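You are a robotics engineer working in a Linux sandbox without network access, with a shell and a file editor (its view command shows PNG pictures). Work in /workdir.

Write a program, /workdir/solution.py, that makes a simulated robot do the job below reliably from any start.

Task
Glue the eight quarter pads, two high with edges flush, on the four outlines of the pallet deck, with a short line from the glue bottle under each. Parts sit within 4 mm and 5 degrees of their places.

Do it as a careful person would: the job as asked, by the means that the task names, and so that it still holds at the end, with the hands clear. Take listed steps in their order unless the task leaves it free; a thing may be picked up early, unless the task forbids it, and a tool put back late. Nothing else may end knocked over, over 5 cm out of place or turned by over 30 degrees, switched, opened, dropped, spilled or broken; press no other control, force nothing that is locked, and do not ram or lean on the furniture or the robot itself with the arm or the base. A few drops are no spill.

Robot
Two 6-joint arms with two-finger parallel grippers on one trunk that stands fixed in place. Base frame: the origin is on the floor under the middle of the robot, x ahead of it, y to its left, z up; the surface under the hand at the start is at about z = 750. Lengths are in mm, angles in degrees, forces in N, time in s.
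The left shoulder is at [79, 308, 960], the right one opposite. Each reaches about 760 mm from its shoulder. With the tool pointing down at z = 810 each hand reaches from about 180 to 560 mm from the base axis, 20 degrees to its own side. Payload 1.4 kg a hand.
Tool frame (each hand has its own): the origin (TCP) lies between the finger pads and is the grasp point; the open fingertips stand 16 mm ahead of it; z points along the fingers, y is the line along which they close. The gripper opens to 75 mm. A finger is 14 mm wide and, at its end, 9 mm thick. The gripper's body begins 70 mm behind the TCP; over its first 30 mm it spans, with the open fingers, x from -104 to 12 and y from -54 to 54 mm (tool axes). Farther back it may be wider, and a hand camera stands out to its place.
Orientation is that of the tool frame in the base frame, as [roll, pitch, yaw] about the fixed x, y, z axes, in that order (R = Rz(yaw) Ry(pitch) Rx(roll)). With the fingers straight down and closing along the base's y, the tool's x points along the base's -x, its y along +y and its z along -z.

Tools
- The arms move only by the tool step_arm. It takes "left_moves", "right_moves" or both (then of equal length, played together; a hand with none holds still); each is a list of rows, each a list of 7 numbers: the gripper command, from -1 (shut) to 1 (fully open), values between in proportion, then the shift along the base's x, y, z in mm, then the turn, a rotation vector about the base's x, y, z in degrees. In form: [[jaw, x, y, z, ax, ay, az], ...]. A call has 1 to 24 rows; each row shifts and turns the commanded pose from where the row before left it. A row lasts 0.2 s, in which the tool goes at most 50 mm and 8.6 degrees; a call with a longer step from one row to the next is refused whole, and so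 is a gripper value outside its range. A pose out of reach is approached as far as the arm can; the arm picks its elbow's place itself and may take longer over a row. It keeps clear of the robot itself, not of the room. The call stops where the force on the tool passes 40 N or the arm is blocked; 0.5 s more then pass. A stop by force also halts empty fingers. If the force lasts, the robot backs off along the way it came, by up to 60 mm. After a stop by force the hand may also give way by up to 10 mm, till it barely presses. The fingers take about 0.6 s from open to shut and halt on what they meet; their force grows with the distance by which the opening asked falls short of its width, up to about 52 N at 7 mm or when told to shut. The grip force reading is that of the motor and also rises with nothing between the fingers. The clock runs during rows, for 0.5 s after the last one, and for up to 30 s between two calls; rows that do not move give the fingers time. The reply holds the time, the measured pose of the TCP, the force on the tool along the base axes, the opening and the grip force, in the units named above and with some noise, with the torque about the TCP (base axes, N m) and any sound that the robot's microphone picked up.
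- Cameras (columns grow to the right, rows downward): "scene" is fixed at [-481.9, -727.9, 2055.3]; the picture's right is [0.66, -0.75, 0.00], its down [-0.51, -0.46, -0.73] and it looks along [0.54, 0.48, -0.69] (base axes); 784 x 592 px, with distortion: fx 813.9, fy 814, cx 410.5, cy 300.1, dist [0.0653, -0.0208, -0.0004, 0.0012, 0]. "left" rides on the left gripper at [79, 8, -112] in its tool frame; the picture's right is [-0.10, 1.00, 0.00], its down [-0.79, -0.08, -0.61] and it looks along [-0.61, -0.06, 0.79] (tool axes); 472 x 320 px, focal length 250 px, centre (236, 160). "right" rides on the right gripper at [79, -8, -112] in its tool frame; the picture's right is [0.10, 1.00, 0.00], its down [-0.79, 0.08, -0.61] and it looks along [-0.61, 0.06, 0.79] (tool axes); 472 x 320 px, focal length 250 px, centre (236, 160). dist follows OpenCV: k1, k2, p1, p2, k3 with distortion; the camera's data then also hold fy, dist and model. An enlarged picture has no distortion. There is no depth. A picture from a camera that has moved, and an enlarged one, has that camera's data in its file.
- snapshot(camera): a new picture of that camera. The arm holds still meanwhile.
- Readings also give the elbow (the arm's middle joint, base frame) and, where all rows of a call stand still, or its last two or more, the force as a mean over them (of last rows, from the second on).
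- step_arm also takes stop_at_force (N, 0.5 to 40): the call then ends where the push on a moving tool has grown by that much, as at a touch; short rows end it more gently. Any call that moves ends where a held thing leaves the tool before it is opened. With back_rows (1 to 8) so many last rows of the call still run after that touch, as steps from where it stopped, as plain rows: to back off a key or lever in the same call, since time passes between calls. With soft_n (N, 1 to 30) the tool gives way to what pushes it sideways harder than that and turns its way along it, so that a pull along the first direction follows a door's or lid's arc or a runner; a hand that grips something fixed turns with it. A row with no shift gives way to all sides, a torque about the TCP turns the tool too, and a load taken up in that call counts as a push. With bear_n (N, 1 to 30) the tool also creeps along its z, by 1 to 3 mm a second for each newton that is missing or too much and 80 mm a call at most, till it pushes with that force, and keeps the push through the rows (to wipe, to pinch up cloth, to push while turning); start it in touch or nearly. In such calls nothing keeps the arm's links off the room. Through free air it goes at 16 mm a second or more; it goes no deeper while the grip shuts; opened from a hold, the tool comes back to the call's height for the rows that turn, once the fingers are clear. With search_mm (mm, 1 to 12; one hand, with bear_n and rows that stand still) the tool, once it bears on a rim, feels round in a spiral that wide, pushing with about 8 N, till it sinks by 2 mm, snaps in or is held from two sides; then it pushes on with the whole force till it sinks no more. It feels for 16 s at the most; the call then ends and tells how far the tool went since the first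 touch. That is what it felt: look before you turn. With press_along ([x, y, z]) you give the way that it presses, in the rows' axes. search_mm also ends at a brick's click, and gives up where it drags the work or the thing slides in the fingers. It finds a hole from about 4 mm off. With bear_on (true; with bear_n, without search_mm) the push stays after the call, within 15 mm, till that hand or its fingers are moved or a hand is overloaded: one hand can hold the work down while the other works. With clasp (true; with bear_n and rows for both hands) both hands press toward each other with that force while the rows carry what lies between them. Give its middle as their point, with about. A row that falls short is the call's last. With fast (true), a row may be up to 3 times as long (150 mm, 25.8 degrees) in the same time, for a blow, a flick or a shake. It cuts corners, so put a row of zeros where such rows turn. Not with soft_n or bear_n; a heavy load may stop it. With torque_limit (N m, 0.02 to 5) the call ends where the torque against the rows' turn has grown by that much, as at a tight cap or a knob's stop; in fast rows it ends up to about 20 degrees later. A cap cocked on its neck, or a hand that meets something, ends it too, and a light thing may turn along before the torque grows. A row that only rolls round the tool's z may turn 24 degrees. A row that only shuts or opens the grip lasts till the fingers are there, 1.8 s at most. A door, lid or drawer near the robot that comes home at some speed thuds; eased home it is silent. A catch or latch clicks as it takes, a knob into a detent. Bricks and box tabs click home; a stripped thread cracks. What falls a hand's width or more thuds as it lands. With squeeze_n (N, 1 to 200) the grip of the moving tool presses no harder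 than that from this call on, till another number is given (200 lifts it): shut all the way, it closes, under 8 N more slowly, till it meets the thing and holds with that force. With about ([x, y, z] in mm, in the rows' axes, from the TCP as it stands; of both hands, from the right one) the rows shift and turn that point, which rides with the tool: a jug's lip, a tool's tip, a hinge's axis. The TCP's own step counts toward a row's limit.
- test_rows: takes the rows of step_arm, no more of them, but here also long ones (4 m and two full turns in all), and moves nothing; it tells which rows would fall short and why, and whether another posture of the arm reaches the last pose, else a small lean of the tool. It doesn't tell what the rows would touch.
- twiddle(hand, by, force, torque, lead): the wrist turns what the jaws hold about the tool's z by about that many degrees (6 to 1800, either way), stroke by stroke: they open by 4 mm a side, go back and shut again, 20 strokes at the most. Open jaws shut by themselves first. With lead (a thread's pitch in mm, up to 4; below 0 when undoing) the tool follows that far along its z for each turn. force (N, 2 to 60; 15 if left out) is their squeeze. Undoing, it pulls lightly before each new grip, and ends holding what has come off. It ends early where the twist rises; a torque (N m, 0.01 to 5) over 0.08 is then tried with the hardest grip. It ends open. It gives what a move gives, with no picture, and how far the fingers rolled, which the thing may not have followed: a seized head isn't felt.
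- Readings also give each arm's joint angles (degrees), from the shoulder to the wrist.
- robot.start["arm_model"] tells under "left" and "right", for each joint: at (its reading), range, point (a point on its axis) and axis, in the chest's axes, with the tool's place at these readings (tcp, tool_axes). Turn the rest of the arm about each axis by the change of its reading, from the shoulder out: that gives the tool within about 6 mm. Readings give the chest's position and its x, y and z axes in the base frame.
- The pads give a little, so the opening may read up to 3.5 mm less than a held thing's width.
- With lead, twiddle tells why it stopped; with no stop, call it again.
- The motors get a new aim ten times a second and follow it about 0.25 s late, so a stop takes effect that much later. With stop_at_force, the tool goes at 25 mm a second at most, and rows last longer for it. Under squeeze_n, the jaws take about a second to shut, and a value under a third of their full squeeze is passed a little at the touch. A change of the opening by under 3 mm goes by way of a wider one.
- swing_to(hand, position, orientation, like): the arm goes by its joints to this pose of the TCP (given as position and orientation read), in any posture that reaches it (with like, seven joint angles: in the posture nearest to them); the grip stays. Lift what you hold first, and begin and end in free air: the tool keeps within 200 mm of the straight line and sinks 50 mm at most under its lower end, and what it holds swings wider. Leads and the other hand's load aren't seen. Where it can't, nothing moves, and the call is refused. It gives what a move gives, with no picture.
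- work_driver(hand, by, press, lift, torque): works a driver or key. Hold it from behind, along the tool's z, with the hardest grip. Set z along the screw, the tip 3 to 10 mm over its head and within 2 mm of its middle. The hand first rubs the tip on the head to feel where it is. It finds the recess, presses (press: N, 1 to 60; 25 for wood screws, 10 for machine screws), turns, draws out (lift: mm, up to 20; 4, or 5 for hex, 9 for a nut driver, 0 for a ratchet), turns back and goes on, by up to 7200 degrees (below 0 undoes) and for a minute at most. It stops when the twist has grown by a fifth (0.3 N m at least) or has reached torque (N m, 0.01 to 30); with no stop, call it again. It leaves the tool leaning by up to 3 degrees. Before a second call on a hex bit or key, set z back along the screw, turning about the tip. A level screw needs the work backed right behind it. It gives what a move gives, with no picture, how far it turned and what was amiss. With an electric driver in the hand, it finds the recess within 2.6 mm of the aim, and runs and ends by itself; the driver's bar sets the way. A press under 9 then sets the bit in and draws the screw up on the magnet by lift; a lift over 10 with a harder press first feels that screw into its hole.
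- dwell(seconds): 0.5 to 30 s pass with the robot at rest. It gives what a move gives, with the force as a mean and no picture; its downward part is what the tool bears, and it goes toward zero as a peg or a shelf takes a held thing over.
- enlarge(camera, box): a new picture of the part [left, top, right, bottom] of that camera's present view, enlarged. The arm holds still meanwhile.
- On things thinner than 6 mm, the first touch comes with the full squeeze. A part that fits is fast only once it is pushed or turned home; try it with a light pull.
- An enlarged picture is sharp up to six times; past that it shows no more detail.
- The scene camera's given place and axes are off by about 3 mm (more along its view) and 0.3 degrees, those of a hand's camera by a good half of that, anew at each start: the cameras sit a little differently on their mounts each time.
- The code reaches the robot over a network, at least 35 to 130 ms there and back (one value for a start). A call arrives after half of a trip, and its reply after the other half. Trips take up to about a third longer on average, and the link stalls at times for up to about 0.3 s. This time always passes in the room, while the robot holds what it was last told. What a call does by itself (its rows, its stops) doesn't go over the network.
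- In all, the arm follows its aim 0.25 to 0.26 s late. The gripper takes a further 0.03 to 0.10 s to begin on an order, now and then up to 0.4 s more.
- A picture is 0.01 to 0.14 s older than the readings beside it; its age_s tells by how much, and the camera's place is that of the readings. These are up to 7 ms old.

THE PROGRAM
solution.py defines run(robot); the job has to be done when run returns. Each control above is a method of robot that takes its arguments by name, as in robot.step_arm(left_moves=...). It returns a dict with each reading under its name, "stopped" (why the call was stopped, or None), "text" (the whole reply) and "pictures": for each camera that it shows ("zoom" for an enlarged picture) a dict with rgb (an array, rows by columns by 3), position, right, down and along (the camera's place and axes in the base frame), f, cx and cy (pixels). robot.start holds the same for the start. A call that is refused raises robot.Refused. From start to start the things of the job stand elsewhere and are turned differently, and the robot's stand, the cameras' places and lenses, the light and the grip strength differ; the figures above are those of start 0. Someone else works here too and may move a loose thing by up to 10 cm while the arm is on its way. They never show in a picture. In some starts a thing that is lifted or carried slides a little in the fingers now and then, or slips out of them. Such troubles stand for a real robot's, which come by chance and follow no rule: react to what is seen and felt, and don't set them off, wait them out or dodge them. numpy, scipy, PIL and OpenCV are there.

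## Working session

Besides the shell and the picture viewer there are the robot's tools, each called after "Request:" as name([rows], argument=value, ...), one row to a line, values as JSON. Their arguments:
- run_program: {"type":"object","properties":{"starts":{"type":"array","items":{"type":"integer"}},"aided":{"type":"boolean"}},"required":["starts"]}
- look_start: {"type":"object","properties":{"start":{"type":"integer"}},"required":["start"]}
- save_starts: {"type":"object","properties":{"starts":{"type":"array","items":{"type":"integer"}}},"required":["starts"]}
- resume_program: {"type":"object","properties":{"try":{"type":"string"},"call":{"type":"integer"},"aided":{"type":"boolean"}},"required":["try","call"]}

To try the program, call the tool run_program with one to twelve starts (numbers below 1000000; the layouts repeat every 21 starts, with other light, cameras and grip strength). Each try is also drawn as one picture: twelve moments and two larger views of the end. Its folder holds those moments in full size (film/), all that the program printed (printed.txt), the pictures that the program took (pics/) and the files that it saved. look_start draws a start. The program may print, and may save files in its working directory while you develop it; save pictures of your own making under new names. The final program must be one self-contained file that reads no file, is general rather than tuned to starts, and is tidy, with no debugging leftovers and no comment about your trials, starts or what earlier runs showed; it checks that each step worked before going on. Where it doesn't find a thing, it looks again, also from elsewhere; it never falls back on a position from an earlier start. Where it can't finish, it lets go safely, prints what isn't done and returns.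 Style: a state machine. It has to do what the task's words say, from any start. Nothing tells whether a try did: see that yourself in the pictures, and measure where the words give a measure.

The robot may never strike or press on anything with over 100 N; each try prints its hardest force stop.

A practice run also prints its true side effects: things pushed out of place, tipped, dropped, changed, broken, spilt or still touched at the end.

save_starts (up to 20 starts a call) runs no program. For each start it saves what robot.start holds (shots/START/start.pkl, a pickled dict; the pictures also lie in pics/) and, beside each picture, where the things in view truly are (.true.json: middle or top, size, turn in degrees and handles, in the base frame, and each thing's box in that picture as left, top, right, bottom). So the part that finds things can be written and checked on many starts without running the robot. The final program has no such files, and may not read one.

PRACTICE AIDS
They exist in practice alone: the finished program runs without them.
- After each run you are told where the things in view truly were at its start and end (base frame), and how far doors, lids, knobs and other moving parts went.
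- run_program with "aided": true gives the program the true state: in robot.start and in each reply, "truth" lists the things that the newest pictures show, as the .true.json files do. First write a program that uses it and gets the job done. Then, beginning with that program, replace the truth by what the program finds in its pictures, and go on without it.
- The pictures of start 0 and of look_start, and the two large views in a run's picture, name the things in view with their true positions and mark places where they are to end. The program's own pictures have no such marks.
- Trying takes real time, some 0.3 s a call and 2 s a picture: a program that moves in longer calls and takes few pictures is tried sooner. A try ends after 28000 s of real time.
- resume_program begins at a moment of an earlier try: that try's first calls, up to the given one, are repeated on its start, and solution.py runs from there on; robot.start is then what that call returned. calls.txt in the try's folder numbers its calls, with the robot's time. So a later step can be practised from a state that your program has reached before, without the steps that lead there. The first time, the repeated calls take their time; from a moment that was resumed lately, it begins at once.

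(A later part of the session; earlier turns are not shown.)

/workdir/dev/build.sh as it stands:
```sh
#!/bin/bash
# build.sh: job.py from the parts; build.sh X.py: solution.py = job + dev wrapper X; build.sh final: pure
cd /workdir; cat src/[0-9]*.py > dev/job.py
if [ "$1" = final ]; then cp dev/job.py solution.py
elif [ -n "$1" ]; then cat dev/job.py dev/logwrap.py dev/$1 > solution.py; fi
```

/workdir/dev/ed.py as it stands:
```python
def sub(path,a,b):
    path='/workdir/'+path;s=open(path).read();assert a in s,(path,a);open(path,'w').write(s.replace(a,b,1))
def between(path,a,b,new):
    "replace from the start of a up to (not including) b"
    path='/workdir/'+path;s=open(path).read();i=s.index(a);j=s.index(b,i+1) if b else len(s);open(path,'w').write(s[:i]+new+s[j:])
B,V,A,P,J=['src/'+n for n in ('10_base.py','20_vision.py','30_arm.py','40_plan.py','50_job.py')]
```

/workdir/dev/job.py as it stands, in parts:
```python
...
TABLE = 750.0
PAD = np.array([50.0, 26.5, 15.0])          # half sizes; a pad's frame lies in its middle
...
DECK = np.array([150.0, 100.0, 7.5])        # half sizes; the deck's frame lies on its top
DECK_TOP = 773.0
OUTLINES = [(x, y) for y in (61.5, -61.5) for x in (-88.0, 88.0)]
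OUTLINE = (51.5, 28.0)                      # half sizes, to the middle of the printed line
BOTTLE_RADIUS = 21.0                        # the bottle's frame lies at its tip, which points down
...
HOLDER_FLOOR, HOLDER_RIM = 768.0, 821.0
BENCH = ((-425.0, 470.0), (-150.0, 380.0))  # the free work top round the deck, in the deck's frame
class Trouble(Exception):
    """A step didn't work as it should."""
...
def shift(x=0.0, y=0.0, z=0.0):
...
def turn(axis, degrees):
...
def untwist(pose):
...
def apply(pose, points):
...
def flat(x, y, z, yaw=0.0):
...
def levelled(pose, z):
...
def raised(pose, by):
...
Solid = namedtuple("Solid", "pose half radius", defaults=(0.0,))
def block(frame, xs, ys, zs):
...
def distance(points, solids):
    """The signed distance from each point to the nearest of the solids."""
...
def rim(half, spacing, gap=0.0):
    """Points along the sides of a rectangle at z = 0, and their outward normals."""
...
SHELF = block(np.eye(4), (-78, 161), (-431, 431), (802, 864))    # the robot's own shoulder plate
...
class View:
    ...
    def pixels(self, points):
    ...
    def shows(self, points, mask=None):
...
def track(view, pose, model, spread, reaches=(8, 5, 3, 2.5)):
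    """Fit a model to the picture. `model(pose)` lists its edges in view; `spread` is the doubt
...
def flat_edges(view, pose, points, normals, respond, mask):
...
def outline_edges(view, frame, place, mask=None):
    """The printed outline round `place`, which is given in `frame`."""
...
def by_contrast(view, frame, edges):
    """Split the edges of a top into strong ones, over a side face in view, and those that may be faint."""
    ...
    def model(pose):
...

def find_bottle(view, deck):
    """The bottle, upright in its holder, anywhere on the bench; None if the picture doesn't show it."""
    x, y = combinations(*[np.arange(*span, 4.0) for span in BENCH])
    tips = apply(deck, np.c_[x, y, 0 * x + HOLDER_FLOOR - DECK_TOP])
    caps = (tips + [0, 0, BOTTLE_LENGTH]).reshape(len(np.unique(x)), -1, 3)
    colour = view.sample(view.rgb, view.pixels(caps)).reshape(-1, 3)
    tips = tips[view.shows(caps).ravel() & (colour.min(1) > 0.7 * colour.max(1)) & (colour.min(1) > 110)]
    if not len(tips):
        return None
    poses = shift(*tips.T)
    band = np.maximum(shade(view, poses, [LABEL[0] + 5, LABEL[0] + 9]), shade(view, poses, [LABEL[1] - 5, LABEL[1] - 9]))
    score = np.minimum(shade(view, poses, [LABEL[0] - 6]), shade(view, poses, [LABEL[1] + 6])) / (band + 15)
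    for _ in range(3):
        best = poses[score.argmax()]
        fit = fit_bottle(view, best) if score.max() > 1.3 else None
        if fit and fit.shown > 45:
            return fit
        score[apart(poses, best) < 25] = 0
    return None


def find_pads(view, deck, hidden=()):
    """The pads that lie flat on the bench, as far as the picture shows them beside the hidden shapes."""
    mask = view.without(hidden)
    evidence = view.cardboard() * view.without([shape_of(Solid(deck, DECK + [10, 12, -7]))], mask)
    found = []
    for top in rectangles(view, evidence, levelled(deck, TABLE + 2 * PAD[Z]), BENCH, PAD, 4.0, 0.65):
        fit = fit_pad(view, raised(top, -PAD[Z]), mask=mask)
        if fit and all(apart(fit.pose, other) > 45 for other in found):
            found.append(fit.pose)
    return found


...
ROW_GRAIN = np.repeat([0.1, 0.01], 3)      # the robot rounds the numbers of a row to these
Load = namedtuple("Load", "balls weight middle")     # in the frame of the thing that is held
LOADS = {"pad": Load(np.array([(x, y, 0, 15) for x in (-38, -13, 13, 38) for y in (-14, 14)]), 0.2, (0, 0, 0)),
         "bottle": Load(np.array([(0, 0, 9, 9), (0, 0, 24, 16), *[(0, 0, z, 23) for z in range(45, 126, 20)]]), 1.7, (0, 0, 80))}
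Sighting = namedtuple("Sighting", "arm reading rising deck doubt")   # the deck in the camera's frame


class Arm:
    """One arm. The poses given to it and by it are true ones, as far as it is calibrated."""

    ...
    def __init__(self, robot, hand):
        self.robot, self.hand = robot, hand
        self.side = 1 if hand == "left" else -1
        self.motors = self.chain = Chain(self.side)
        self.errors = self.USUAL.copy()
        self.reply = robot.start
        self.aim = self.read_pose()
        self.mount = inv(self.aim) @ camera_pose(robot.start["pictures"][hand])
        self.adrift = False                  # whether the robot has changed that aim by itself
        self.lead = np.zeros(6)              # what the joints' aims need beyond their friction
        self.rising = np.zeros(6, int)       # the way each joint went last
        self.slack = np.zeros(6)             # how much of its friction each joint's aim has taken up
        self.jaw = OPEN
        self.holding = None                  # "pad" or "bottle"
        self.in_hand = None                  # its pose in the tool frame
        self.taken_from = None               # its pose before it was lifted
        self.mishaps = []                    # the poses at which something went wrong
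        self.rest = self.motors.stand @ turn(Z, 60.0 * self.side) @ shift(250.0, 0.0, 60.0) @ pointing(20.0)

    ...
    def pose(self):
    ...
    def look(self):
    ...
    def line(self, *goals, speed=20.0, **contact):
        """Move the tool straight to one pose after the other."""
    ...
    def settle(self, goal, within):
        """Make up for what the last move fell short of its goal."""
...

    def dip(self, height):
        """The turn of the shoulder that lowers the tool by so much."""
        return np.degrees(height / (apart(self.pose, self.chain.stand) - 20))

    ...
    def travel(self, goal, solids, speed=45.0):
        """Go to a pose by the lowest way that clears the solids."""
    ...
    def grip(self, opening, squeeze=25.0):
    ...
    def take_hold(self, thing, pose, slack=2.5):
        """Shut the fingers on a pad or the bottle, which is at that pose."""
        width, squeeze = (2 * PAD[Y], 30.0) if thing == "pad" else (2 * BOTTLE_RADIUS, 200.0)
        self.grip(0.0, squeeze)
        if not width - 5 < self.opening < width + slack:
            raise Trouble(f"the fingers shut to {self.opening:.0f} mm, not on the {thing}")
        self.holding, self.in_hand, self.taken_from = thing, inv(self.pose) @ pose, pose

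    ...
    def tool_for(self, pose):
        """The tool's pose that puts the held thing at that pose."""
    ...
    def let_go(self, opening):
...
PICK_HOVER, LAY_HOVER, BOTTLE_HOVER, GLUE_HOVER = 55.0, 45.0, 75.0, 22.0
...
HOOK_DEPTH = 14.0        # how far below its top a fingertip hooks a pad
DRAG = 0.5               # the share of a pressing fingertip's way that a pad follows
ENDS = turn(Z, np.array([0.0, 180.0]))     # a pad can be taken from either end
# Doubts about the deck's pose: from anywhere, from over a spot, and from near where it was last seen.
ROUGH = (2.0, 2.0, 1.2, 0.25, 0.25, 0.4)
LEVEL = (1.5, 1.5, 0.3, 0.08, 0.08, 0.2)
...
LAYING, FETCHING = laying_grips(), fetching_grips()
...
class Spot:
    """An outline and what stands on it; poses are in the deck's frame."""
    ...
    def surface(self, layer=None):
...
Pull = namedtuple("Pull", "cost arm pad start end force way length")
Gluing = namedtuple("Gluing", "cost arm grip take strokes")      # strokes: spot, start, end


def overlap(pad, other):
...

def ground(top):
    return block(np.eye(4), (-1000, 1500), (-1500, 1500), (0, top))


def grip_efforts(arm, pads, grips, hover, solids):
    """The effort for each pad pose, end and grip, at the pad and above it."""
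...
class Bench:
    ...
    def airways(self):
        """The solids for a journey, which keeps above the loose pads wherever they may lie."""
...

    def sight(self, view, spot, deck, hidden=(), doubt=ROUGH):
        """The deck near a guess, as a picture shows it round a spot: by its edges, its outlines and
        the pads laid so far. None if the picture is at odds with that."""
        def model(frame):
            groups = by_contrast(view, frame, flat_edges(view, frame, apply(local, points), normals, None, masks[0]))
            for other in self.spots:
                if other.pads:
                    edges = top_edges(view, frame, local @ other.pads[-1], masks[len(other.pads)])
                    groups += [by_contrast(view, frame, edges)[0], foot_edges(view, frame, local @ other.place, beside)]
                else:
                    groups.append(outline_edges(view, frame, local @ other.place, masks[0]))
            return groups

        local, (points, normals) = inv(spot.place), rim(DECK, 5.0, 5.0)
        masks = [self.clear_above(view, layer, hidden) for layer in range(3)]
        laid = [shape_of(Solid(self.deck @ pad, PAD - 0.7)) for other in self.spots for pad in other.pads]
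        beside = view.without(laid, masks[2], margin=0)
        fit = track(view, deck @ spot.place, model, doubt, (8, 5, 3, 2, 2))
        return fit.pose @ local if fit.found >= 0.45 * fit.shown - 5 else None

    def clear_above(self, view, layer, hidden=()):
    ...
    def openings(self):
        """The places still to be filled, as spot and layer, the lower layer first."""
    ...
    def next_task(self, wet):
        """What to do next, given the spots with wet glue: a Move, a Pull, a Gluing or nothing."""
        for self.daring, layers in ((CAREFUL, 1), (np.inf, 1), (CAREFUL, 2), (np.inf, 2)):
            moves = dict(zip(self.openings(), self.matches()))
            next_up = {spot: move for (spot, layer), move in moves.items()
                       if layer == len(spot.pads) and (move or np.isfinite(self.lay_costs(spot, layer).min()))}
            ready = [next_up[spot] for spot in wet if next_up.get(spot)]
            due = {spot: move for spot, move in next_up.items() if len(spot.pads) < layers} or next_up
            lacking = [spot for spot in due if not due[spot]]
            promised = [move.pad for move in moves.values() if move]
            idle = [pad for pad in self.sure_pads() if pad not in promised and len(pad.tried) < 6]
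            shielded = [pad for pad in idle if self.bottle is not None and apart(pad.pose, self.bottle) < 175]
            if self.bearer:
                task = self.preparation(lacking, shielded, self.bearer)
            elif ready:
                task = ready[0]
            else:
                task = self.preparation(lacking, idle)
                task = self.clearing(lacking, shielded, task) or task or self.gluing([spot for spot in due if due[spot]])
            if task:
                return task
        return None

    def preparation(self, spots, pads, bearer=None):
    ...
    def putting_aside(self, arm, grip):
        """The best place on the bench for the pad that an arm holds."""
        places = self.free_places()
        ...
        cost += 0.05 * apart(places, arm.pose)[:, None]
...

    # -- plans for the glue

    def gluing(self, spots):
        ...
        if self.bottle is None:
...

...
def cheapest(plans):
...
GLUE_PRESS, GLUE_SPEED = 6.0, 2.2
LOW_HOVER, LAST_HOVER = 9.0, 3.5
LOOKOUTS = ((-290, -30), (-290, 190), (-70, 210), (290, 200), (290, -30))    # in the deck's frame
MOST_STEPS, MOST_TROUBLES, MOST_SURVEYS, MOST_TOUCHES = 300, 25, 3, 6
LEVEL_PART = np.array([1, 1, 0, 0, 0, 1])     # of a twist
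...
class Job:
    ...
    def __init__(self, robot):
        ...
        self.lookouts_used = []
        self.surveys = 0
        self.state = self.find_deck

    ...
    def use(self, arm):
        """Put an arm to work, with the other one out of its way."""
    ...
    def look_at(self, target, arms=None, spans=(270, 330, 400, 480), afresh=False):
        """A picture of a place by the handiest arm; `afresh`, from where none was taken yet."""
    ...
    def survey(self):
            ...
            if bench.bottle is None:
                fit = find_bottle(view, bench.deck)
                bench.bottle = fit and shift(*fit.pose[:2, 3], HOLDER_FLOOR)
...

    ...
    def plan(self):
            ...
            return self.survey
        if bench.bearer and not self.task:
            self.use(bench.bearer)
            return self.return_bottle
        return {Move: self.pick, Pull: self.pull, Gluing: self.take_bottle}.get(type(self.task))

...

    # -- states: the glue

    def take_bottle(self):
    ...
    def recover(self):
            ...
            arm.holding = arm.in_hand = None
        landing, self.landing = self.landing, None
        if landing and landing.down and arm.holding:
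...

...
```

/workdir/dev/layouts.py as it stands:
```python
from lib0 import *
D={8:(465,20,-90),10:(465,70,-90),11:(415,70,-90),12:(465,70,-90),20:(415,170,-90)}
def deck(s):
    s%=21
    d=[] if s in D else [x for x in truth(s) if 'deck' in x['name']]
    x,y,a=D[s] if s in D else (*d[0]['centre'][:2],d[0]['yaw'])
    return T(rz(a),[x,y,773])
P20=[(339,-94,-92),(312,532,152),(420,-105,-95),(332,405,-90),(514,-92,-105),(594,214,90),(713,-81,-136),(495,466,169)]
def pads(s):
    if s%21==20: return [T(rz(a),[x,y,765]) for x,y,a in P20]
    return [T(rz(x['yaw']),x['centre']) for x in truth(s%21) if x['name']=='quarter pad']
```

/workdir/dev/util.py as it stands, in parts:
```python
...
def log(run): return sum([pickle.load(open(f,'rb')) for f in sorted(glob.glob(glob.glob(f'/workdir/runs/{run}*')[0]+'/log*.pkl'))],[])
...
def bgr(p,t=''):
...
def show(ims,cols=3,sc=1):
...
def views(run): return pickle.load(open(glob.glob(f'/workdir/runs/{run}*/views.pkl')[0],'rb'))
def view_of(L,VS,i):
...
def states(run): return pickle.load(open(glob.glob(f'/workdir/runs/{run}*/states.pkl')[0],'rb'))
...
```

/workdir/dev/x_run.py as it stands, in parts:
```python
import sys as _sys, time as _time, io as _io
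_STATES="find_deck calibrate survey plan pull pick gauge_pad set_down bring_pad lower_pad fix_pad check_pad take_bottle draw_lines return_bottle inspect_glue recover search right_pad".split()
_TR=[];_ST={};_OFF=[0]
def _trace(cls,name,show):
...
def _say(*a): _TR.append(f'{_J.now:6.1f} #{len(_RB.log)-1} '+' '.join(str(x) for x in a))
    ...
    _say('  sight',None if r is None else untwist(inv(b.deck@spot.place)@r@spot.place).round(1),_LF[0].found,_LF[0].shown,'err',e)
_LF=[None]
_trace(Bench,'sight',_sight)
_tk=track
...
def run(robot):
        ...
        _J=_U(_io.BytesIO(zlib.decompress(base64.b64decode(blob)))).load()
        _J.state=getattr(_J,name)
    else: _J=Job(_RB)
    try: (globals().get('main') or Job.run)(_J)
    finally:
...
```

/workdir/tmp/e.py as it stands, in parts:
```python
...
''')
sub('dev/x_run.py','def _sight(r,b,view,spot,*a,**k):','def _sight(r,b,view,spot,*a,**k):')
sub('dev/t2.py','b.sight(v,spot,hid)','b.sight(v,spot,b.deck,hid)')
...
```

View /workdir/tmp/m.png

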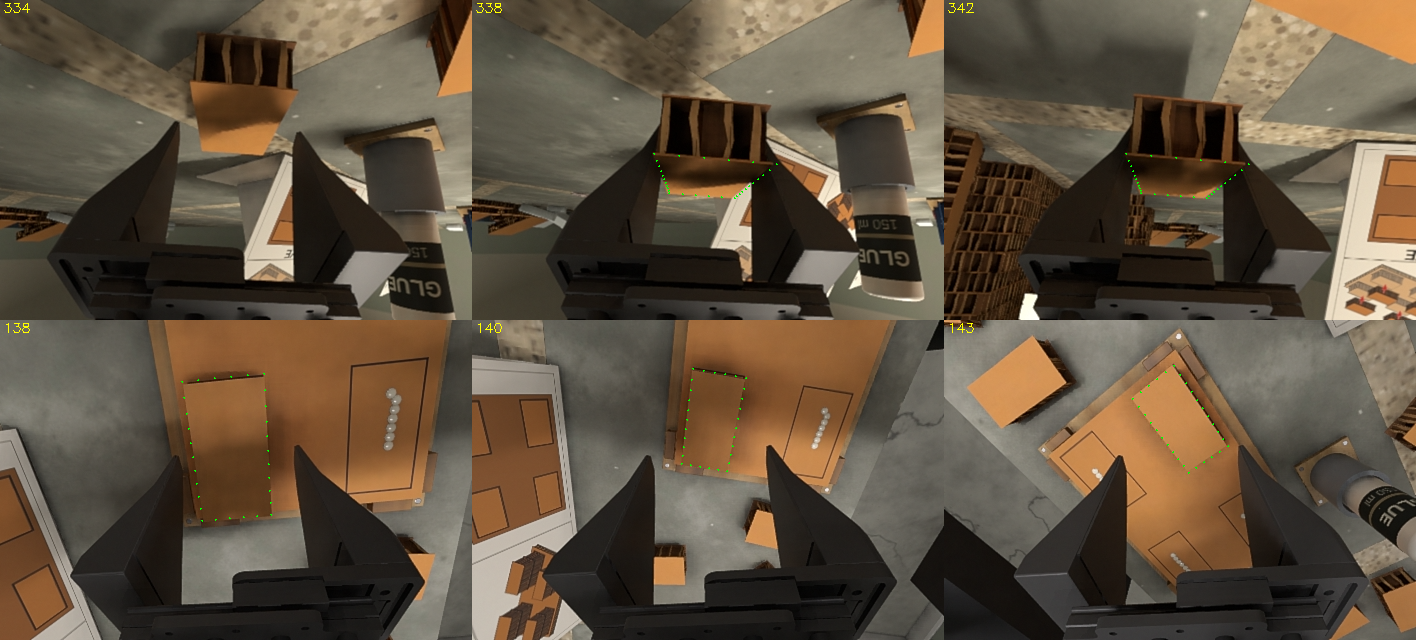

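```bash
cd /workdir/dev; python t_plan.py 7 9 | cut -c1-300; python - <<'EOF'
import layouts,numpy as np
for s in range(21): print(s,layouts.deck(s)[:2,3],np.degrees(np.arctan2(*layouts.deck(s)[[1,0],0])).round(),end=' | ')
EOF
ls ../shots/7/pics ../shots/9/pics; grep -E "laid|deck|!!" ../runs/028_start51/trace.txt | cut -c1-150; cat x_plate.py | head -40
```

```text
7 Gl4 l1 l6 l55 l1 Fl[560 526]15/12r15 Gl4 l35 l11 l10 l1 | 1.0 4s
9 Gl3 l0 l5 l1 Gl3 l4 l8 l1 STUCK[array([493., 167.]), array([564., 532.])] | 0.9 3s
0 [465. 120.] -90.0 | 1 [415. 120.] -90.0 | 2 [415. 170.] -90.0 | 3 [465. 120.] -90.0 | 4 [315. 414.] -45.0 | 5 [415. 220.] -90.0 | 6 [415. 170.] -90.0 | 7 [315. 343.] -45.0 | 8 [465.  20.] -90.0 | 9 [279. 378.] -45.0 | 10 [465.  70.] -90.0 | 11 [415.  70.] -90.0 | 12 [465.  70.] -90.0 | 13 [415. 120.] -90.0 | 14 [415.  70.] -90.0 | 15 [415. 220.] -90.0 | 16 [465.  20.] -90.0 | 17 [415. 170.] -90.0 | 18 [415. 120.] -90.0 | 19 [415. 120.] -90.0 | 20 [415. 170.] -90.0 | ../shots/7/pics:
000_left.json
000_left.png
000_left.true.json
000_right.json
000_right.png
000_right.true.json
000_scene.json
000_scene.png
000_scene.true.json

../shots/9/pics:
000_left.json
000_left.png
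000_left.true.json
000_right.json
000_right.png
000_right.true.json
000_scene.json
000_scene.png
000_scene.true.json
   0.0 #0 == find_deck left
  59.9 #22 deck [279.71 377.71 773.     0.     0.   -45.03] 7
 229.4 #121 laid 0 [-0.16  0.04 15.    0.    0.   -0.18]
 270.0 #149 laid 1 [ 0.57  0.22 15.    0.    0.   -0.05]
 306.9 #176 laid 3 [-0.7   0.38 15.    0.    0.   -0.16]
 433.8 #249 laid 0 [-0.89  0.13 45.    0.    0.    0.06]
 477.9 #280 laid 1 [ 0.06  0.47 45.    0.    0.    0.09]
 521.2 #307 laid 3 [-0.06  0.56 45.    0.    0.   -0.02]

def main(j):
    b=j.bench;b.daring=np.inf
    move=b.matches()[0];print(move.cost,_gn(move.grip))
    j.task=move;j.pick();j.gauge_pad();arm=j.arm
    goal=b.deck@move.goal
    for z,xs in ((34,(24,16,10,6,2,-2,-6,-10,-14)),(3,(24,16,10,6,2,-2,-6,-10,-14))):
        arm.travel(raised(arm.tool_for(shift(30.0)@goal),50),b.airways())
        for x in xs:
            t=arm.tool_for(shift(x,0,z)@goal)
            try: arm.line(t,speed=6.0);arm.settle(t,1.5)
            except Trouble as e: print(e)
            v=arm.look();e=v.tool@arm.in_hand
            T=[p for p in _RB.log[-1][2]['truth'] if 'quarter' in p['name']];p=min(T,key=lambda p:norm(np.array(p['centre'])-e[:3,3]))
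            c=apply(flat(*p['centre'],p['yaw']),[(a,bb,0) for a in (-50,50) for bb in (-26.5,26.5)])[:,0].min()
            print(z,x,'aim',(shift(x,0,z)@goal)[:3,3].round(1),'est',e[:3,3].round(1),'true',p['centre'],p['yaw'],p['tilt'],'corner',round(c,1),arm.reply['left_force'],'short' in arm.reply['text'])
        arm.line(arm.tool_for(shift(30,0,z)@goal),speed=6.0)
```

View /workdir/runs/028_start51/film.png

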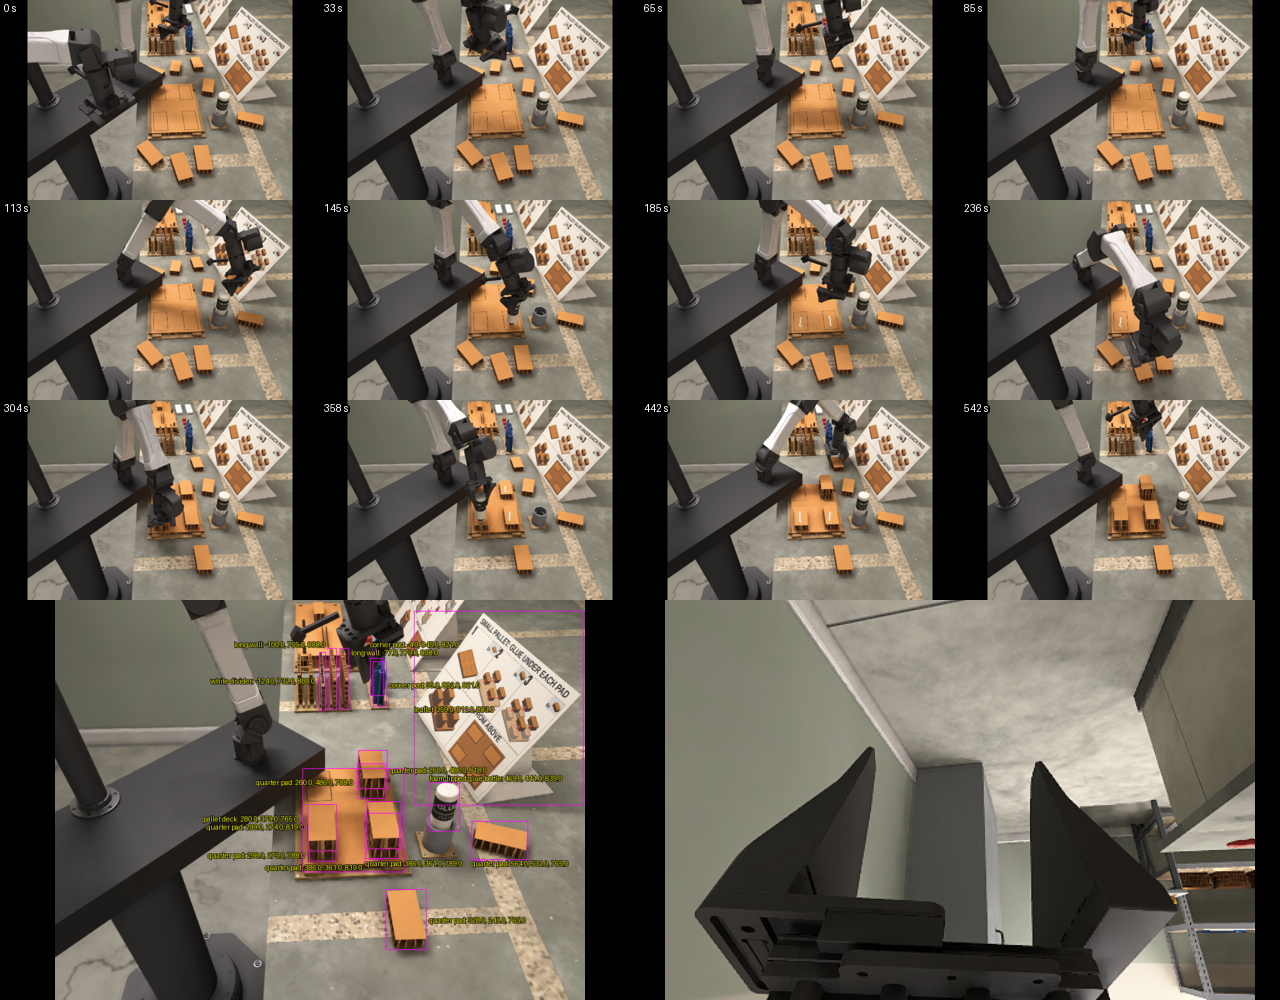

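```bash
cd /workdir/dev; python - <<'EOF'
from util import *
ims=[]
for run in ('028_start51','031_start56'):
    L=log(run);VS=views(run)
    for i in [k for k in sorted(VS)][1:7:2]:
        v=view_of(L,VS,i);im=bgr(v,i);ims.append(im)
show(ims[:4],2,1.6)
EOF
cat ../runs/030_start43/printed.txt | cut -c1-220 | tail -8
```

```text
up after 1 (from 247.2) 248.4 [('quarter pad', [478.0, 206.0, 789.0], 0), ('pallet deck', [416.0, 121.0, 765.0], 0)] [4.0, -0.7, -1.4]
down 249.8 [('quarter pad', [478.0, 206.0, 789.0], 0), ('pallet deck', [416.0, 121.0, 765.0], 0)] [-2.4, 1.5, 2.4]
up after 2 (from 252.5) 253.7 [('quarter pad', [478.0, 206.0, 791.0], 1), ('pallet deck', [416.0, 121.0, 765.0], 0)] [2.8, -1.2, -3.1]
down 255.0 [('quarter pad', [477.0, 206.0, 788.0], 0), ('pallet deck', [416.0, 121.0, 765.0], 0)] [-3.9, 0.4, 4.1]
up after 3 (from 258.7) 259.9 [('quarter pad', [478.0, 206.0, 792.0], 1), ('pallet deck', [416.0, 121.0, 765.0], 0)] [3.3, -1.5, -2.3]
down 261.2 [('quarter pad', [476.0, 206.0, 788.0], 0), ('pallet deck', [416.0, 121.0, 765.0], 0)] [-4.5, 1.4, 1.6]
up after 4 (from 265.9) 267.1 [('quarter pad', [476.0, 206.0, 789.0], 0), ('pallet deck', [416.0, 120.0, 767.0], 0)] [1.7, -2.0, -3.2]
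cpu 1 time 267
```

View /workdir/tmp/m.png

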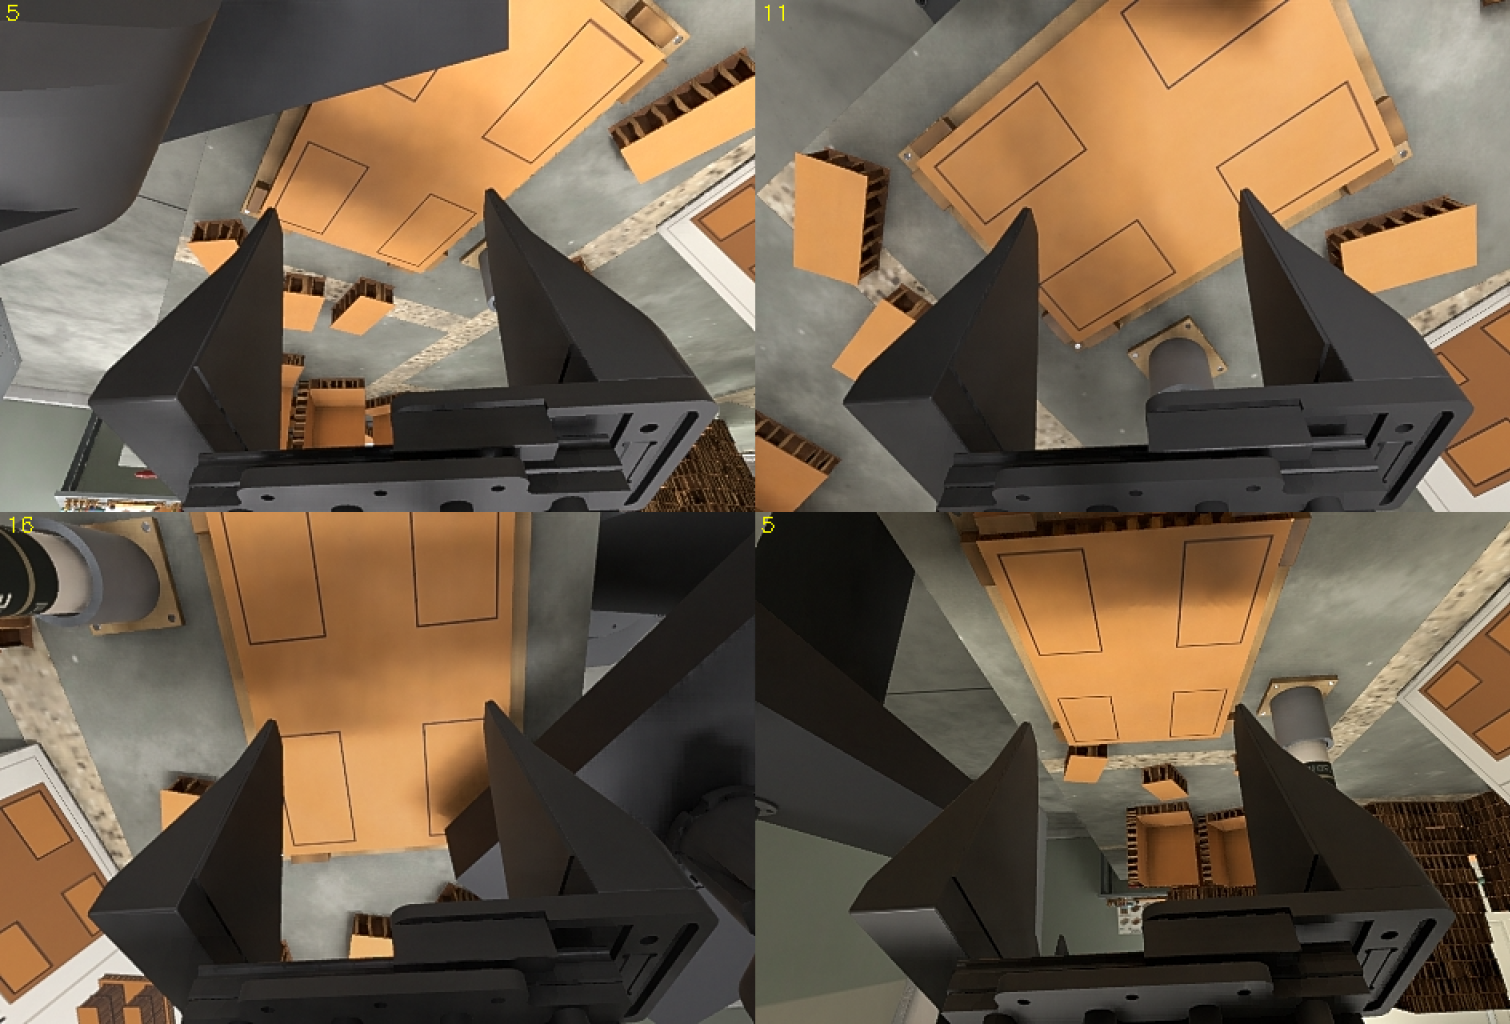

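```bash
cd /workdir/dev; python - <<'EOF'
from util import *
ims=[]
L=log('028_start51');VS=views('028_start51')
ks=sorted(VS)
out=[]
for cx,cy in ((150,100),(-150,100),(150,-100)):
    c=[]
    for i in ks:
        if VS[i]['deck'] is None or i<22: continue
        v=view_of(L,VS,i);P=apply(v.d['deck'],[(cx+a,cy+b,-10) for a in (-35*np.sign(cx),12*np.sign(cx)) for b in (-35*np.sign(cy),12*np.sign(cy))])
        e=apply(inv(v.d['deck']),[v.eye])[0]-[cx,cy,0]
        if v.shows(P).all() and (e[0]*cx>0 or e[1]*cy>0): c.append((norm(e),i,v,e))
    c.sort(key=lambda x:x[0])
    for d,i,v,e in c[:3]:
        fit=track(v,v.d['deck'],lambda p:[outline_edges(v,p,shift(x,y)) for x,y in OUTLINES]+by_contrast(v,p,flat_edges(v,p,*rim(DECK,5.,5.),None,None)),(2,2,1,.2,.2,.3))
        u=v.pixels(apply(fit.pose,[(cx-10*np.sign(cx),cy-10*np.sign(cy),-8)]))[0]
        S=5;M=np.array([[S,0,200-S*u[0]],[0,S,160-S*u[1]]]);im=cv2.warpAffine(bgr(v),M,(400,320),flags=cv2.INTER_CUBIC)
        sx,sy=np.sign(cx),np.sign(cy)
        for z,col in ((-15,(255,0,0)),(-5,(0,255,0)),(0,(0,0,255))):
            for a,b in [(0,0),(-20,0),(-40,0),(0,-20),(0,-40)]+([(10,0),(10,-20),(10,-40),(0,10),(-20,10),(-40,10)] if z<0 else []):
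                p=v.pixels(apply(fit.pose,[(cx+a*sx,cy+b*sy,z)]))[0]*S+M[:,2];cv2.circle(im,tuple(p.astype(int).tolist()),2,col,-1)
        cv2.putText(im,f'{i} {cx},{cy} {e.round()}',(3,12),0,.45,(0,255,255));out.append(im)
show(out,3)
EOF
```

```text
(no output)
```

View /workdir/tmp/m.png

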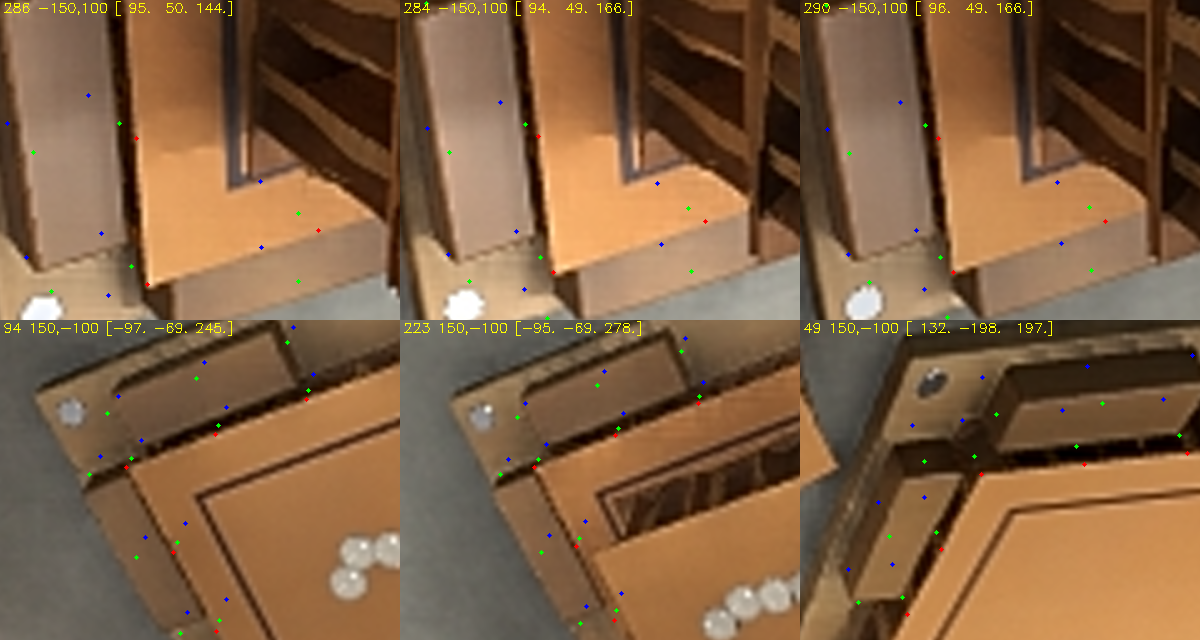

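```bash
cd /workdir/dev; cp -r ../src ../tmp/src_031; cat t_plan.py; grep -n "jig()\|self.deck" ../src/40_plan.py | cut -c1-140; tail -12 ../runs/028_start51/trace.txt | cut -c1-140; python -c "
from util import *
print([(k,v[0]) for k,v in states('028_start51').items()][-8:])"
```

```text
from util import *
class RB: start=pickle.load(open('../shots/0/start.pkl','rb'))
def gname(g):
    y,r,t=Rotation.from_matrix((g@inv(pointing(0)))[:3,:3]).as_euler('ZXY',degrees=True);return f'{-t:z.0f}/{-g[0,3]:z.0f}'+(f'r{r:.0f}' if abs(r)>1 else '')+(f'y{y:.0f}' if abs(y)>1 else '')
for s in map(int,sys.argv[1:]) if sys.argv[1:] else range(21):
    D=layouts.deck(s);arms=[a for a in (Arm(RB,'left'),Arm(RB,'right')) if apart(a.chain.stand,D)<670]
    b=Bench(D,arms);b.bottle=D@shift(90,180,-5);b.loose=[Loose(p,100,3) for p in layouts.pads(s)];o=[];t0=time.process_time();wet=[];tm=0
    for it in range(40):
        if not b.openings(): break
        t=time.process_time();f=b.next_task(wet);tm=max(tm,time.process_time()-t);d='!' if b.daring>100 else ''
        if b.bearer and not f: b.bearer.holding=None;o.append('back');continue
        if isinstance(f,Gluing) and not f.strokes: f.arm.holding='bottle';o.append(d+'CLEAR'+f.arm.hand[0]);continue
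        if not f: o.append('STUCK'+str([p.pose[:2,3].round() for p in b.loose]));break
        if isinstance(f,Gluing): wet=[x[0] for x in f.strokes];o.append(f'{d}G{f.arm.hand[0]}{len(wet)}')
        elif isinstance(f,Pull):
            o.append(f'{d}{"P" if f.force else "H"}{f.arm.hand[0]}{f.pad.pose[:2,3].round().astype(int)}{f.length:.0f}mm@{heading(f.way):.0f}t{np.degrees(np.arccos(-f.start[2,2])):.0f}');f.pad.pose=shift(*f.way*f.length)@f.pad.pose
        elif f.spot: o.append(f'{d}{f.arm.hand[0]}{f.cost:.0f}');f.spot.pads.append(f.goal);wet.remove(f.spot);b.loose.remove(f.pad)
        else: o.append(f'{d}F{f.arm.hand[0]}{f.pad.pose[:2,3].round().astype(int)}{gname(f.grip)}');f.pad.pose=f.goal
    print(s,' '.join(o),f'| {tm:.1f} {time.process_time()-t0:.0f}s',flush=True)
136:        self.deck, self.arms = deck, arms
163:        return Solid(raised(self.deck, -15.0), np.array([160.0, 114.0, 13.0]))
167:        return [Solid(raised(self.deck @ spot.place, n * PAD[Z]), PAD * [1, 1, n]) for spot, n in heights if n]
192:        fresh = [pose for pose in find_pads(view, self.deck, hidden) if self.on_top(pose, 0.0)]
222:        laid = [shape_of(Solid(self.deck @ pad, PAD - 0.7)) for other in self.spots for pad in other.pads]
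229:        taller = [Solid(self.deck @ pad, PAD + 0.5) for spot in self.spots for pad in spot.pads[layer:]]
233:        local = (inv(self.deck) @ poses)[..., :2, 3]
248:        pad = raised(self.deck @ spot.surface(layer), PAD[Z])
254:        solids = self.solids(but, layers, with_bottle=not bearer) + [self.jig()]
292:        places = self.deck @ flat(x, y, TABLE + PAD[Z] - DECK_TOP, yaw)
294:        free = distance(edge, self.solids(but=but) + [self.jig()]).min(1) > 24
295:        return places[free & (apply(inv(self.deck), edge)[..., Y].min(1) > BENCH[Y][0])]
319:        moves, solids = [], self.solids(but=pad) + [self.jig()]
337:        solids = self.solids(but=pad, with_bottle=not bearer) + [self.jig()]
415:        cost = grip_efforts(arm, places, Grips(grip[None], None, OPEN), PICK_HOVER, self.solids() + [self.jig()])[..., 0]
445:                ends = self.deck @ spot.surface() @ shift(np.array([-LINE, LINE]) / 2, lane)
 477.9 #281   sight [-0.9  0.7  0.   0.1 -0.  -0.1] 91 94 err 
 477.9 #281 == pick left [316. 592.] t-0 b-0 r0 y-0 -> 3 1
 492.1 #289 == gauge_pad left
 492.1 #290   hand [-0.14  0.05 -1.27  0.09  0.02 -0.34] 52.2 (83, 92)
 492.1 #290 == lay left
 499.6 #293   sight [-0.3  1.7  0.3 -0.  -0.   0. ] 85 87 err [ 2.49 -1.79 43.96 -0.48 -0.03 -0.12]
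 502.0 #295   sight [-0.6  1.3  0.3 -0.  -0.   0. ] 78 83 err [ 5.59  4.2   8.75  1.37 -1.65 -0.07]
 506.3 #300   sight [-0.3  1.1  0.4 -0.  -0.   0. ] 72 84 err [ 1.47  1.61  3.12  0.42 -0.27 -0.  ]
 507.9 #302   sight [-0.4  0.5  0.4 -0.  -0.   0. ] 67 69 err [-0.06  0.56  0.39  0.09  0.35 -0.02]
 521.2 #307 laid 3 [-0.06  0.56 45.    0.    0.   -0.02]
 521.2 #307 == check_pad left
 521.2 #308   sight [-1.4  0.4  0.8 -0.3  0.2 -0.1] 90 93 err 
[(258, 'gauge_pad'), (259, 'lay'), (280, 'check_pad'), (281, 'pick'), (289, 'gauge_pad'), (290, 'lay'), (307, 'check_pad'), (308, 'plan')]
```

```bash
cd /workdir/dev; cat > /tmp/e3.py <<'EOF'
from ed import *
sub(B,'''DECK_TOP = 773.0
''','''DECK_TOP = 773.0
JIG_STOPS = 10.5                            # how far the jig's stops reach up the deck's sides
''')
sub(V,'''def find_bottle(view, deck):''','''def find_bottle(view, frame):''')
sub(V,'''apply(deck, np.c_[x, y, 0 * x + HOLDER_FLOOR - DECK_TOP])''','''apply(frame, np.c_[x, y, 0 * x + HOLDER_FLOOR - TABLE])''')
sub(V,'''def find_pads(view, deck, hidden=()):''','''def find_pads(view, frame, deck, hidden=()):''')
sub(V,'''levelled(deck, TABLE + 2 * PAD[Z]), BENCH''','''raised(frame, 2 * PAD[Z]), BENCH''')
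sub(J,'find_bottle(view, bench.deck)','find_bottle(view, bench.frame)')
sub(P,'find_pads(view, self.deck, hidden)','find_pads(view, self.frame, self.deck, hidden)')
sub(P,'local = (inv(self.deck) @ poses)','local = (inv(self.frame) @ poses)')
sub(P,'places = self.deck @ flat(x, y, TABLE + PAD[Z] - DECK_TOP, yaw)','places = self.frame @ flat(x, y, PAD[Z], yaw)')
sub(P,'apply(inv(self.deck), edge)','apply(inv(self.frame), edge)')
sub(P,'''        return Solid(raised(self.deck, -15.0), np.array([160.0, 114.0, 13.0]))
''','''        """The jig with the deck in it."""
        far_edge = apply(inv(self.frame) @ self.deck, [(0, DECK[Y], 0)])[0]
        return block(self.frame, (-160, 160), (-114, max(114, far_edge[Y])), (-5, far_edge[Z] - 2))
''')
sub(P,'''        return [Solid(raised(self.deck @ spot.place, n * PAD[Z]), PAD * [1, 1, n]) for spot, n in heights if n]''',
'''        return [Solid(self.deck @ raised(spot.place, n * PAD[Z]), PAD * [1, 1, n]) for spot, n in heights if n]''')
sub(P,'''        pad = raised(self.deck @ spot.surface(layer), PAD[Z])
        solids = self.solids(but=spot, layers=layer + 1)
        return np.array([grip_efforts(arm, pad, LAYING, LAY_HOVER, solids) for arm in self.arms]) + LAYING.costs
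''','''        pad = self.deck @ raised(spot.surface(layer), PAD[Z])
        solids = self.solids(but=spot, layers=layer + 1)
        costs = np.array([grip_efforts(arm, pad, LAYING, LAY_HOVER, solids) for arm in self.arms]) + LAYING.costs
        return costs + (np.inf if shelf_gap(self.deck, spot) < 0 else 0)
''')
sub(P,'''def ground(top):''','''def shelf_gap(deck, spot):
    """The room between the robot's shelf and the stack that is to stand on a spot."""
    return distance(apply(deck @ raised(spot.place, 3 * PAD[Z]), rim(PAD, 1.0)[0]), [SHELF]).min(-1)


def ground(top):''')
sub(P,'''Gluing = namedtuple("Gluing", "cost arm grip take strokes")      # strokes: spot, start, end
''','''Gluing = namedtuple("Gluing", "cost arm grip take strokes")      # strokes: spot, start, end
Haul = namedtuple("Haul", "cost arm spot grip length")           # grip: the tool in the deck's frame
''')
sub(P,'''DRAG = 0.5 ''','''LONGEST_HAUL = 46.0      # how far the deck may be drawn out of its place
DRAG = 0.5 ''')
sub(P,'''            if task:
                return task
        return None
''','''            if task:
                return task
        return None if self.bearer else self.haul()
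''')
sub(P,'a Move, a Pull, a Gluing or nothing','a Move, a Pull, a Gluing, a Haul or nothing')
sub(P,'''    # -- plans for the glue
''','''    # -- plans for the deck, where the robot's shelf hangs over an outline

    @property
    def drawn_out(self):
        return (inv(self.frame) @ self.deck)[Y, 3]

    def deck_at(self, length, lift=0.0):
        """The deck drawn so far away from the robot, with its far part on the jig's stops or above them."""
        near_edge = shift(0.0, -DECK[Y], -2 * DECK[Z])
        slope = np.degrees((JIG_STOPS + lift) / (2 * DECK[Y] - np.asarray(length)))
        return self.frame @ shift(0.0, length, DECK_TOP - TABLE + lift / 4) @ near_edge @ turn(X, slope) @ inv(near_edge)

    def haul(self):
        """The best way to draw the deck clear of the shelf, with one of its far stacks for a handle."""
        gaps = [shelf_gap(self.deck, spot) for spot, _ in self.openings()]
        lengths = np.arange(LONGEST_HAUL, self.drawn_out + 2, -2.0)
        if min(gaps) > 2 or not len(lengths):
            return None
        roomy = shelf_gap(self.deck_at(lengths), self.openings()[np.argmin(gaps)][0]) > 18
        length, hauls = lengths[roomy].min(initial=LONGEST_HAUL), []
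        for arm, spot in product(self.arms, [spot for spot in self.spots if spot.pads and spot.place[Y, 3] > 0]):
            pads = np.array([self.deck, self.deck_at(length)]) @ spot.pads[-1]
            grips = spot.pads[-1] @ ENDS[:, None] @ LAYING.poses
            cost = grip_efforts(arm, pads, LAYING, PICK_HOVER, self.solids(but=spot)).max(0)
            cost += LAYING.costs + 0.5 * np.abs(grips[..., X, 3])
            hauls.append(Haul(cost.min(), arm, spot, grips.reshape(-1, 4, 4)[cost.argmin()], length))
        return cheapest(hauls)

    # -- plans for the glue
''')
sub(A,'''LOADS = {"pad": Load(np.array([(x, y, 0, 15) for x in (-38, -13, 13, 38) for y in (-14, 14)]), 0.2, (0, 0, 0)),
         "bottle": Load(np.array([(0, 0, 9, 9), (0, 0, 24, 16), *[(0, 0, z, 23) for z in range(45, 126, 20)]]), 1.7, (0, 0, 80))}
''','''LOADS = {
    "pad": Load(np.array([(x, y, 0, 15) for x in (-38, -13, 13, 38) for y in (-14, 14)]), 0.2, (0, 0, 0), 53.0, 30.0),
    "bottle": Load(np.array([(0, 0, 9, 9), (0, 0, 24, 16), *[(0, 0, z, 23) for z in range(45, 126, 20)]]),
                   1.7, (0, 0, 80), 42.0, 200.0),
    "deck": Load(np.zeros((0, 4)), 2.2, (0, 0, 0), 53.0, 45.0),
}
''')
sub(A,'''Load = namedtuple("Load", "balls weight middle")     # in the frame of the thing that is held''',
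'''# A thing to hold: balls that cover it and its weight's middle (in its own frame), and how to grip it.
Load = namedtuple("Load", "balls weight middle width squeeze")''')
sub(A,'''        """Shut the fingers on a pad or the bottle, which is at that pose."""
        width, squeeze = (2 * PAD[Y], 30.0) if thing == "pad" else (2 * BOTTLE_RADIUS, 200.0)
        self.grip(0.0, squeeze)
        if not width - 5 < self.opening < width + slack:''','''        """Shut the fingers on a thing, which is at that pose."""
        self.grip(0.0, LOADS[thing].squeeze)
        if not -5 < self.opening - LOADS[thing].width < slack:''')
sub(A,'''# "pad" or "bottle"''','''# a key of LOADS''')
sub(J,'''        return {Move: self.pick, Pull: self.pull, Gluing: self.take_bottle}.get(type(self.task))''',
'''        return {Move: self.pick, Pull: self.pull, Gluing: self.take_bottle, Haul: self.haul_deck}.get(type(self.task))''')
sub(J,'''    # -- states: the glue
''','''    # -- states: the deck

    def haul_deck(self):
        """Lift the deck's far edge over the jig's stops, and draw the deck out from under the shelf."""
        bench, haul = self.bench, self.task
        arm = self.use(haul.arm)
        self.hauls += 1
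        arm.jaw = LAYING.opening
        arm.travel(raised(bench.deck @ haul.grip, PICK_HOVER), bench.airways())
        deck = bench.sight(arm.look(), haul.spot, bench.deck)
        if deck is None:
            return self.locate_deck
        arm.descend(deck @ haul.grip)
        arm.take_hold("deck", bench.deck)
        for length in (bench.drawn_out, haul.length):
            arm.line(arm.tool_for(bench.deck_at(length, HAUL_LIFT)), speed=5.0)
            arm.settle(arm.tool_for(bench.deck_at(length, HAUL_LIFT)), 1.5)
        arm.line(arm.tool_for(bench.deck_at(haul.length)), speed=3.0, push=(0, 0, -LOADS["deck"].weight))
        return self.locate_deck

    def locate_deck(self):
        """Let go of the deck and see where it lies."""
        arm, bench = self.arm, self.bench
        if arm.holding:
            bench.deck = arm.pose @ arm.in_hand
            arm.let_go(LAYING.opening)
            arm.line(raised(arm.pose, PICK_HOVER))
        seen = 0
        for _ in range(5):
            view = self.look_at(bench.deck, afresh=True)
            guesses = [bench.deck] if seen else [bench.deck, *bench.deck_at(np.arange(5, 60, 10.0)), levelled(bench.frame, DECK_TOP)]
            seen += bench.find_deck_again(view, guesses, ROUGH if seen else LOST)
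            if seen == 3:
                return self.plan
        raise Trouble("the deck can't be made out")

    # -- states: the glue
''')
sub(J,'''LOW_HOVER, LAST_HOVER = 9.0, 3.5
''','''LOW_HOVER, LAST_HOVER = 9.0, 3.5
HAUL_LIFT = 8.0      # above the jig's stops
''')
sub(J,'''        self.surveys = 0
        self.state =''','''        self.surveys = self.hauls = 0
        self.state =''')
sub(J,'''        if bench.bearer and not self.task:''','''        if isinstance(self.task, Haul) and self.hauls == MOST_HAULS:
            return None
        if bench.bearer and not self.task:''')
sub(J,'MOST_SURVEYS, MOST_TOUCHES = 300, 25, 3, 6','MOST_SURVEYS, MOST_TOUCHES, MOST_HAULS = 300, 25, 3, 6, 4')
sub(J,'''        landing, self.landing = self.landing, None''','''        if arm.holding == "deck":
            return self.locate_deck
        landing, self.landing = self.landing, None''')
sub(A,'''    def dip(self''','''    def descend(self, goal):
        """Bring the open fingers straight down round something."""
        self.line(raised(goal, 32.0))
        self.settle(raised(goal, 32.0), 2.0)
        self.line(goal, speed=10.0)
        if self.pose[Z, 3] > goal[Z, 3] + 8:
            raise Trouble("the fingers don't get down")
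        self.settle(goal, 3.0)

    def dip(self''')
sub(P,'''ROUGH = (2.0''','''LOST = (6.0, 6.0, 3.0, 1.0, 1.0, 2.0)
ROUGH = (2.0''')
between(P,'    def sight(self','''        def model(frame):''','''    def sight(self, view, spot, deck, hidden=(), doubt=ROUGH):
        """The deck near a guess, as a picture shows it round a spot; None if the picture is at odds with that."""
        fit = self.track_deck(view, spot.place, deck, hidden, doubt)
        return fit.pose if fit.found >= 0.45 * fit.shown - 5 else None

    def find_deck_again(self, view, guesses, doubt):
        """Take the deck to be where it fits a picture best; returns whether it does fit."""
        fits, before = [], self.deck
        for self.deck in guesses:
            fits.append(self.track_deck(view, np.eye(4), self.deck, (), doubt))
        fit = max(fits, key=lambda fit: fit.found)
        fits = fit.found >= max(60, 0.55 * fit.shown)
        self.deck = fit.pose if fits else before
        return fits

    def track_deck(self, view, place, deck, hidden, doubt):
        """Fit the deck by its edges, its outlines and the pads laid so far; `doubt` holds at a place on it."""
''')
sub(P,'''inv(spot.place), rim(DECK, 5.0, 5.0)''','''inv(place), rim(DECK, 5.0, 5.0)''')
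sub(P,'''        fit = track(view, deck @ spot.place, model, doubt, (8, 5, 3, 2, 2))
        return fit.pose @ local if fit.found >= 0.45 * fit.shown - 5 else None
''','''        fit = track(view, deck @ place, model, doubt, (8, 5, 3, 2, 2))
        return fit._replace(pose=fit.pose @ local)
''')
sub('dev/x_run.py','check_pad take_bottle','check_pad haul_deck locate_deck take_bottle')
sub('dev/x_run.py','''_LF=[None]''','''_LF=[None]
_trace(Bench,'find_deck_again',lambda r,b,*a:_say('  deck',r,untwist(inv(b.frame)@b.deck),_LF[0].found,_LF[0].shown))''')
sub('dev/x_run.py','''        _J.state=getattr(_J,name)''','''        _J.state=getattr(_J,name)
        for o,d in [(_J,dict(landing=None,hauls=0,fallen=None))]+[(a,dict(adrift=True)) for a in _J.arms]:
            for k,v in d.items(): o.__dict__.setdefault(k,v)''')
sub('dev/t_plan.py','''        if isinstance(f,Gluing): wet''','''        if isinstance(f,Haul): b.deck=b.deck_at(f.length);o.append(f'HAUL{f.length:.0f} s{b.spots.index(f.spot)} c{f.cost:.0f} x{f.grip[0,3]:.0f} gap{shelf_gap(b.deck,b.spots[2]):.1f}')
        elif isinstance(f,Gluing): wet''')
EOF
PYTHONPATH=. python /tmp/e3.py; ./build.sh; python lint.py job.py | tail -5; python t_plan.py 4 7 9 | cut -c1-300; python - <<'EOF'
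from util import *
for s in (4,7,9): print(shelf_gap(layouts.deck(s),Spot(shift(-88.,-61.5),[])))
EOF
```

```text
unused promised in next_task
unused spot in preparation
unused globals {'run'}
unknown attrs {'USUAL', 'pads', 'place'}
unused attrs {'__init__'}
4 Gl4 l13 l12 l35 l1 Hl[478 603]70mm@180t49 Hl[640 438]30mm@120t49 Gl3 l8 l38 l8 Hl[625 464]90mm@-120t49 Gl1 l44 | 11.7 20s
7 Gl3 l1 l6 l1 Gl3 l35 l11 l1 HAUL38 s0 c42 x-76 gap18.3 Gl1 l51 Fl[560 526]15/12r15 Gl1 l1 | 1.1 5s
9 Gl3 l0 l5 l1 Gl3 l4 l8 l1 HAUL46 s0 c41 x-76 gap-0.0 STUCK[array([493., 167.]), array([564., 532.])] | 0.9 5s
8.874033635740624
-5.806132548159724
-16.0
```

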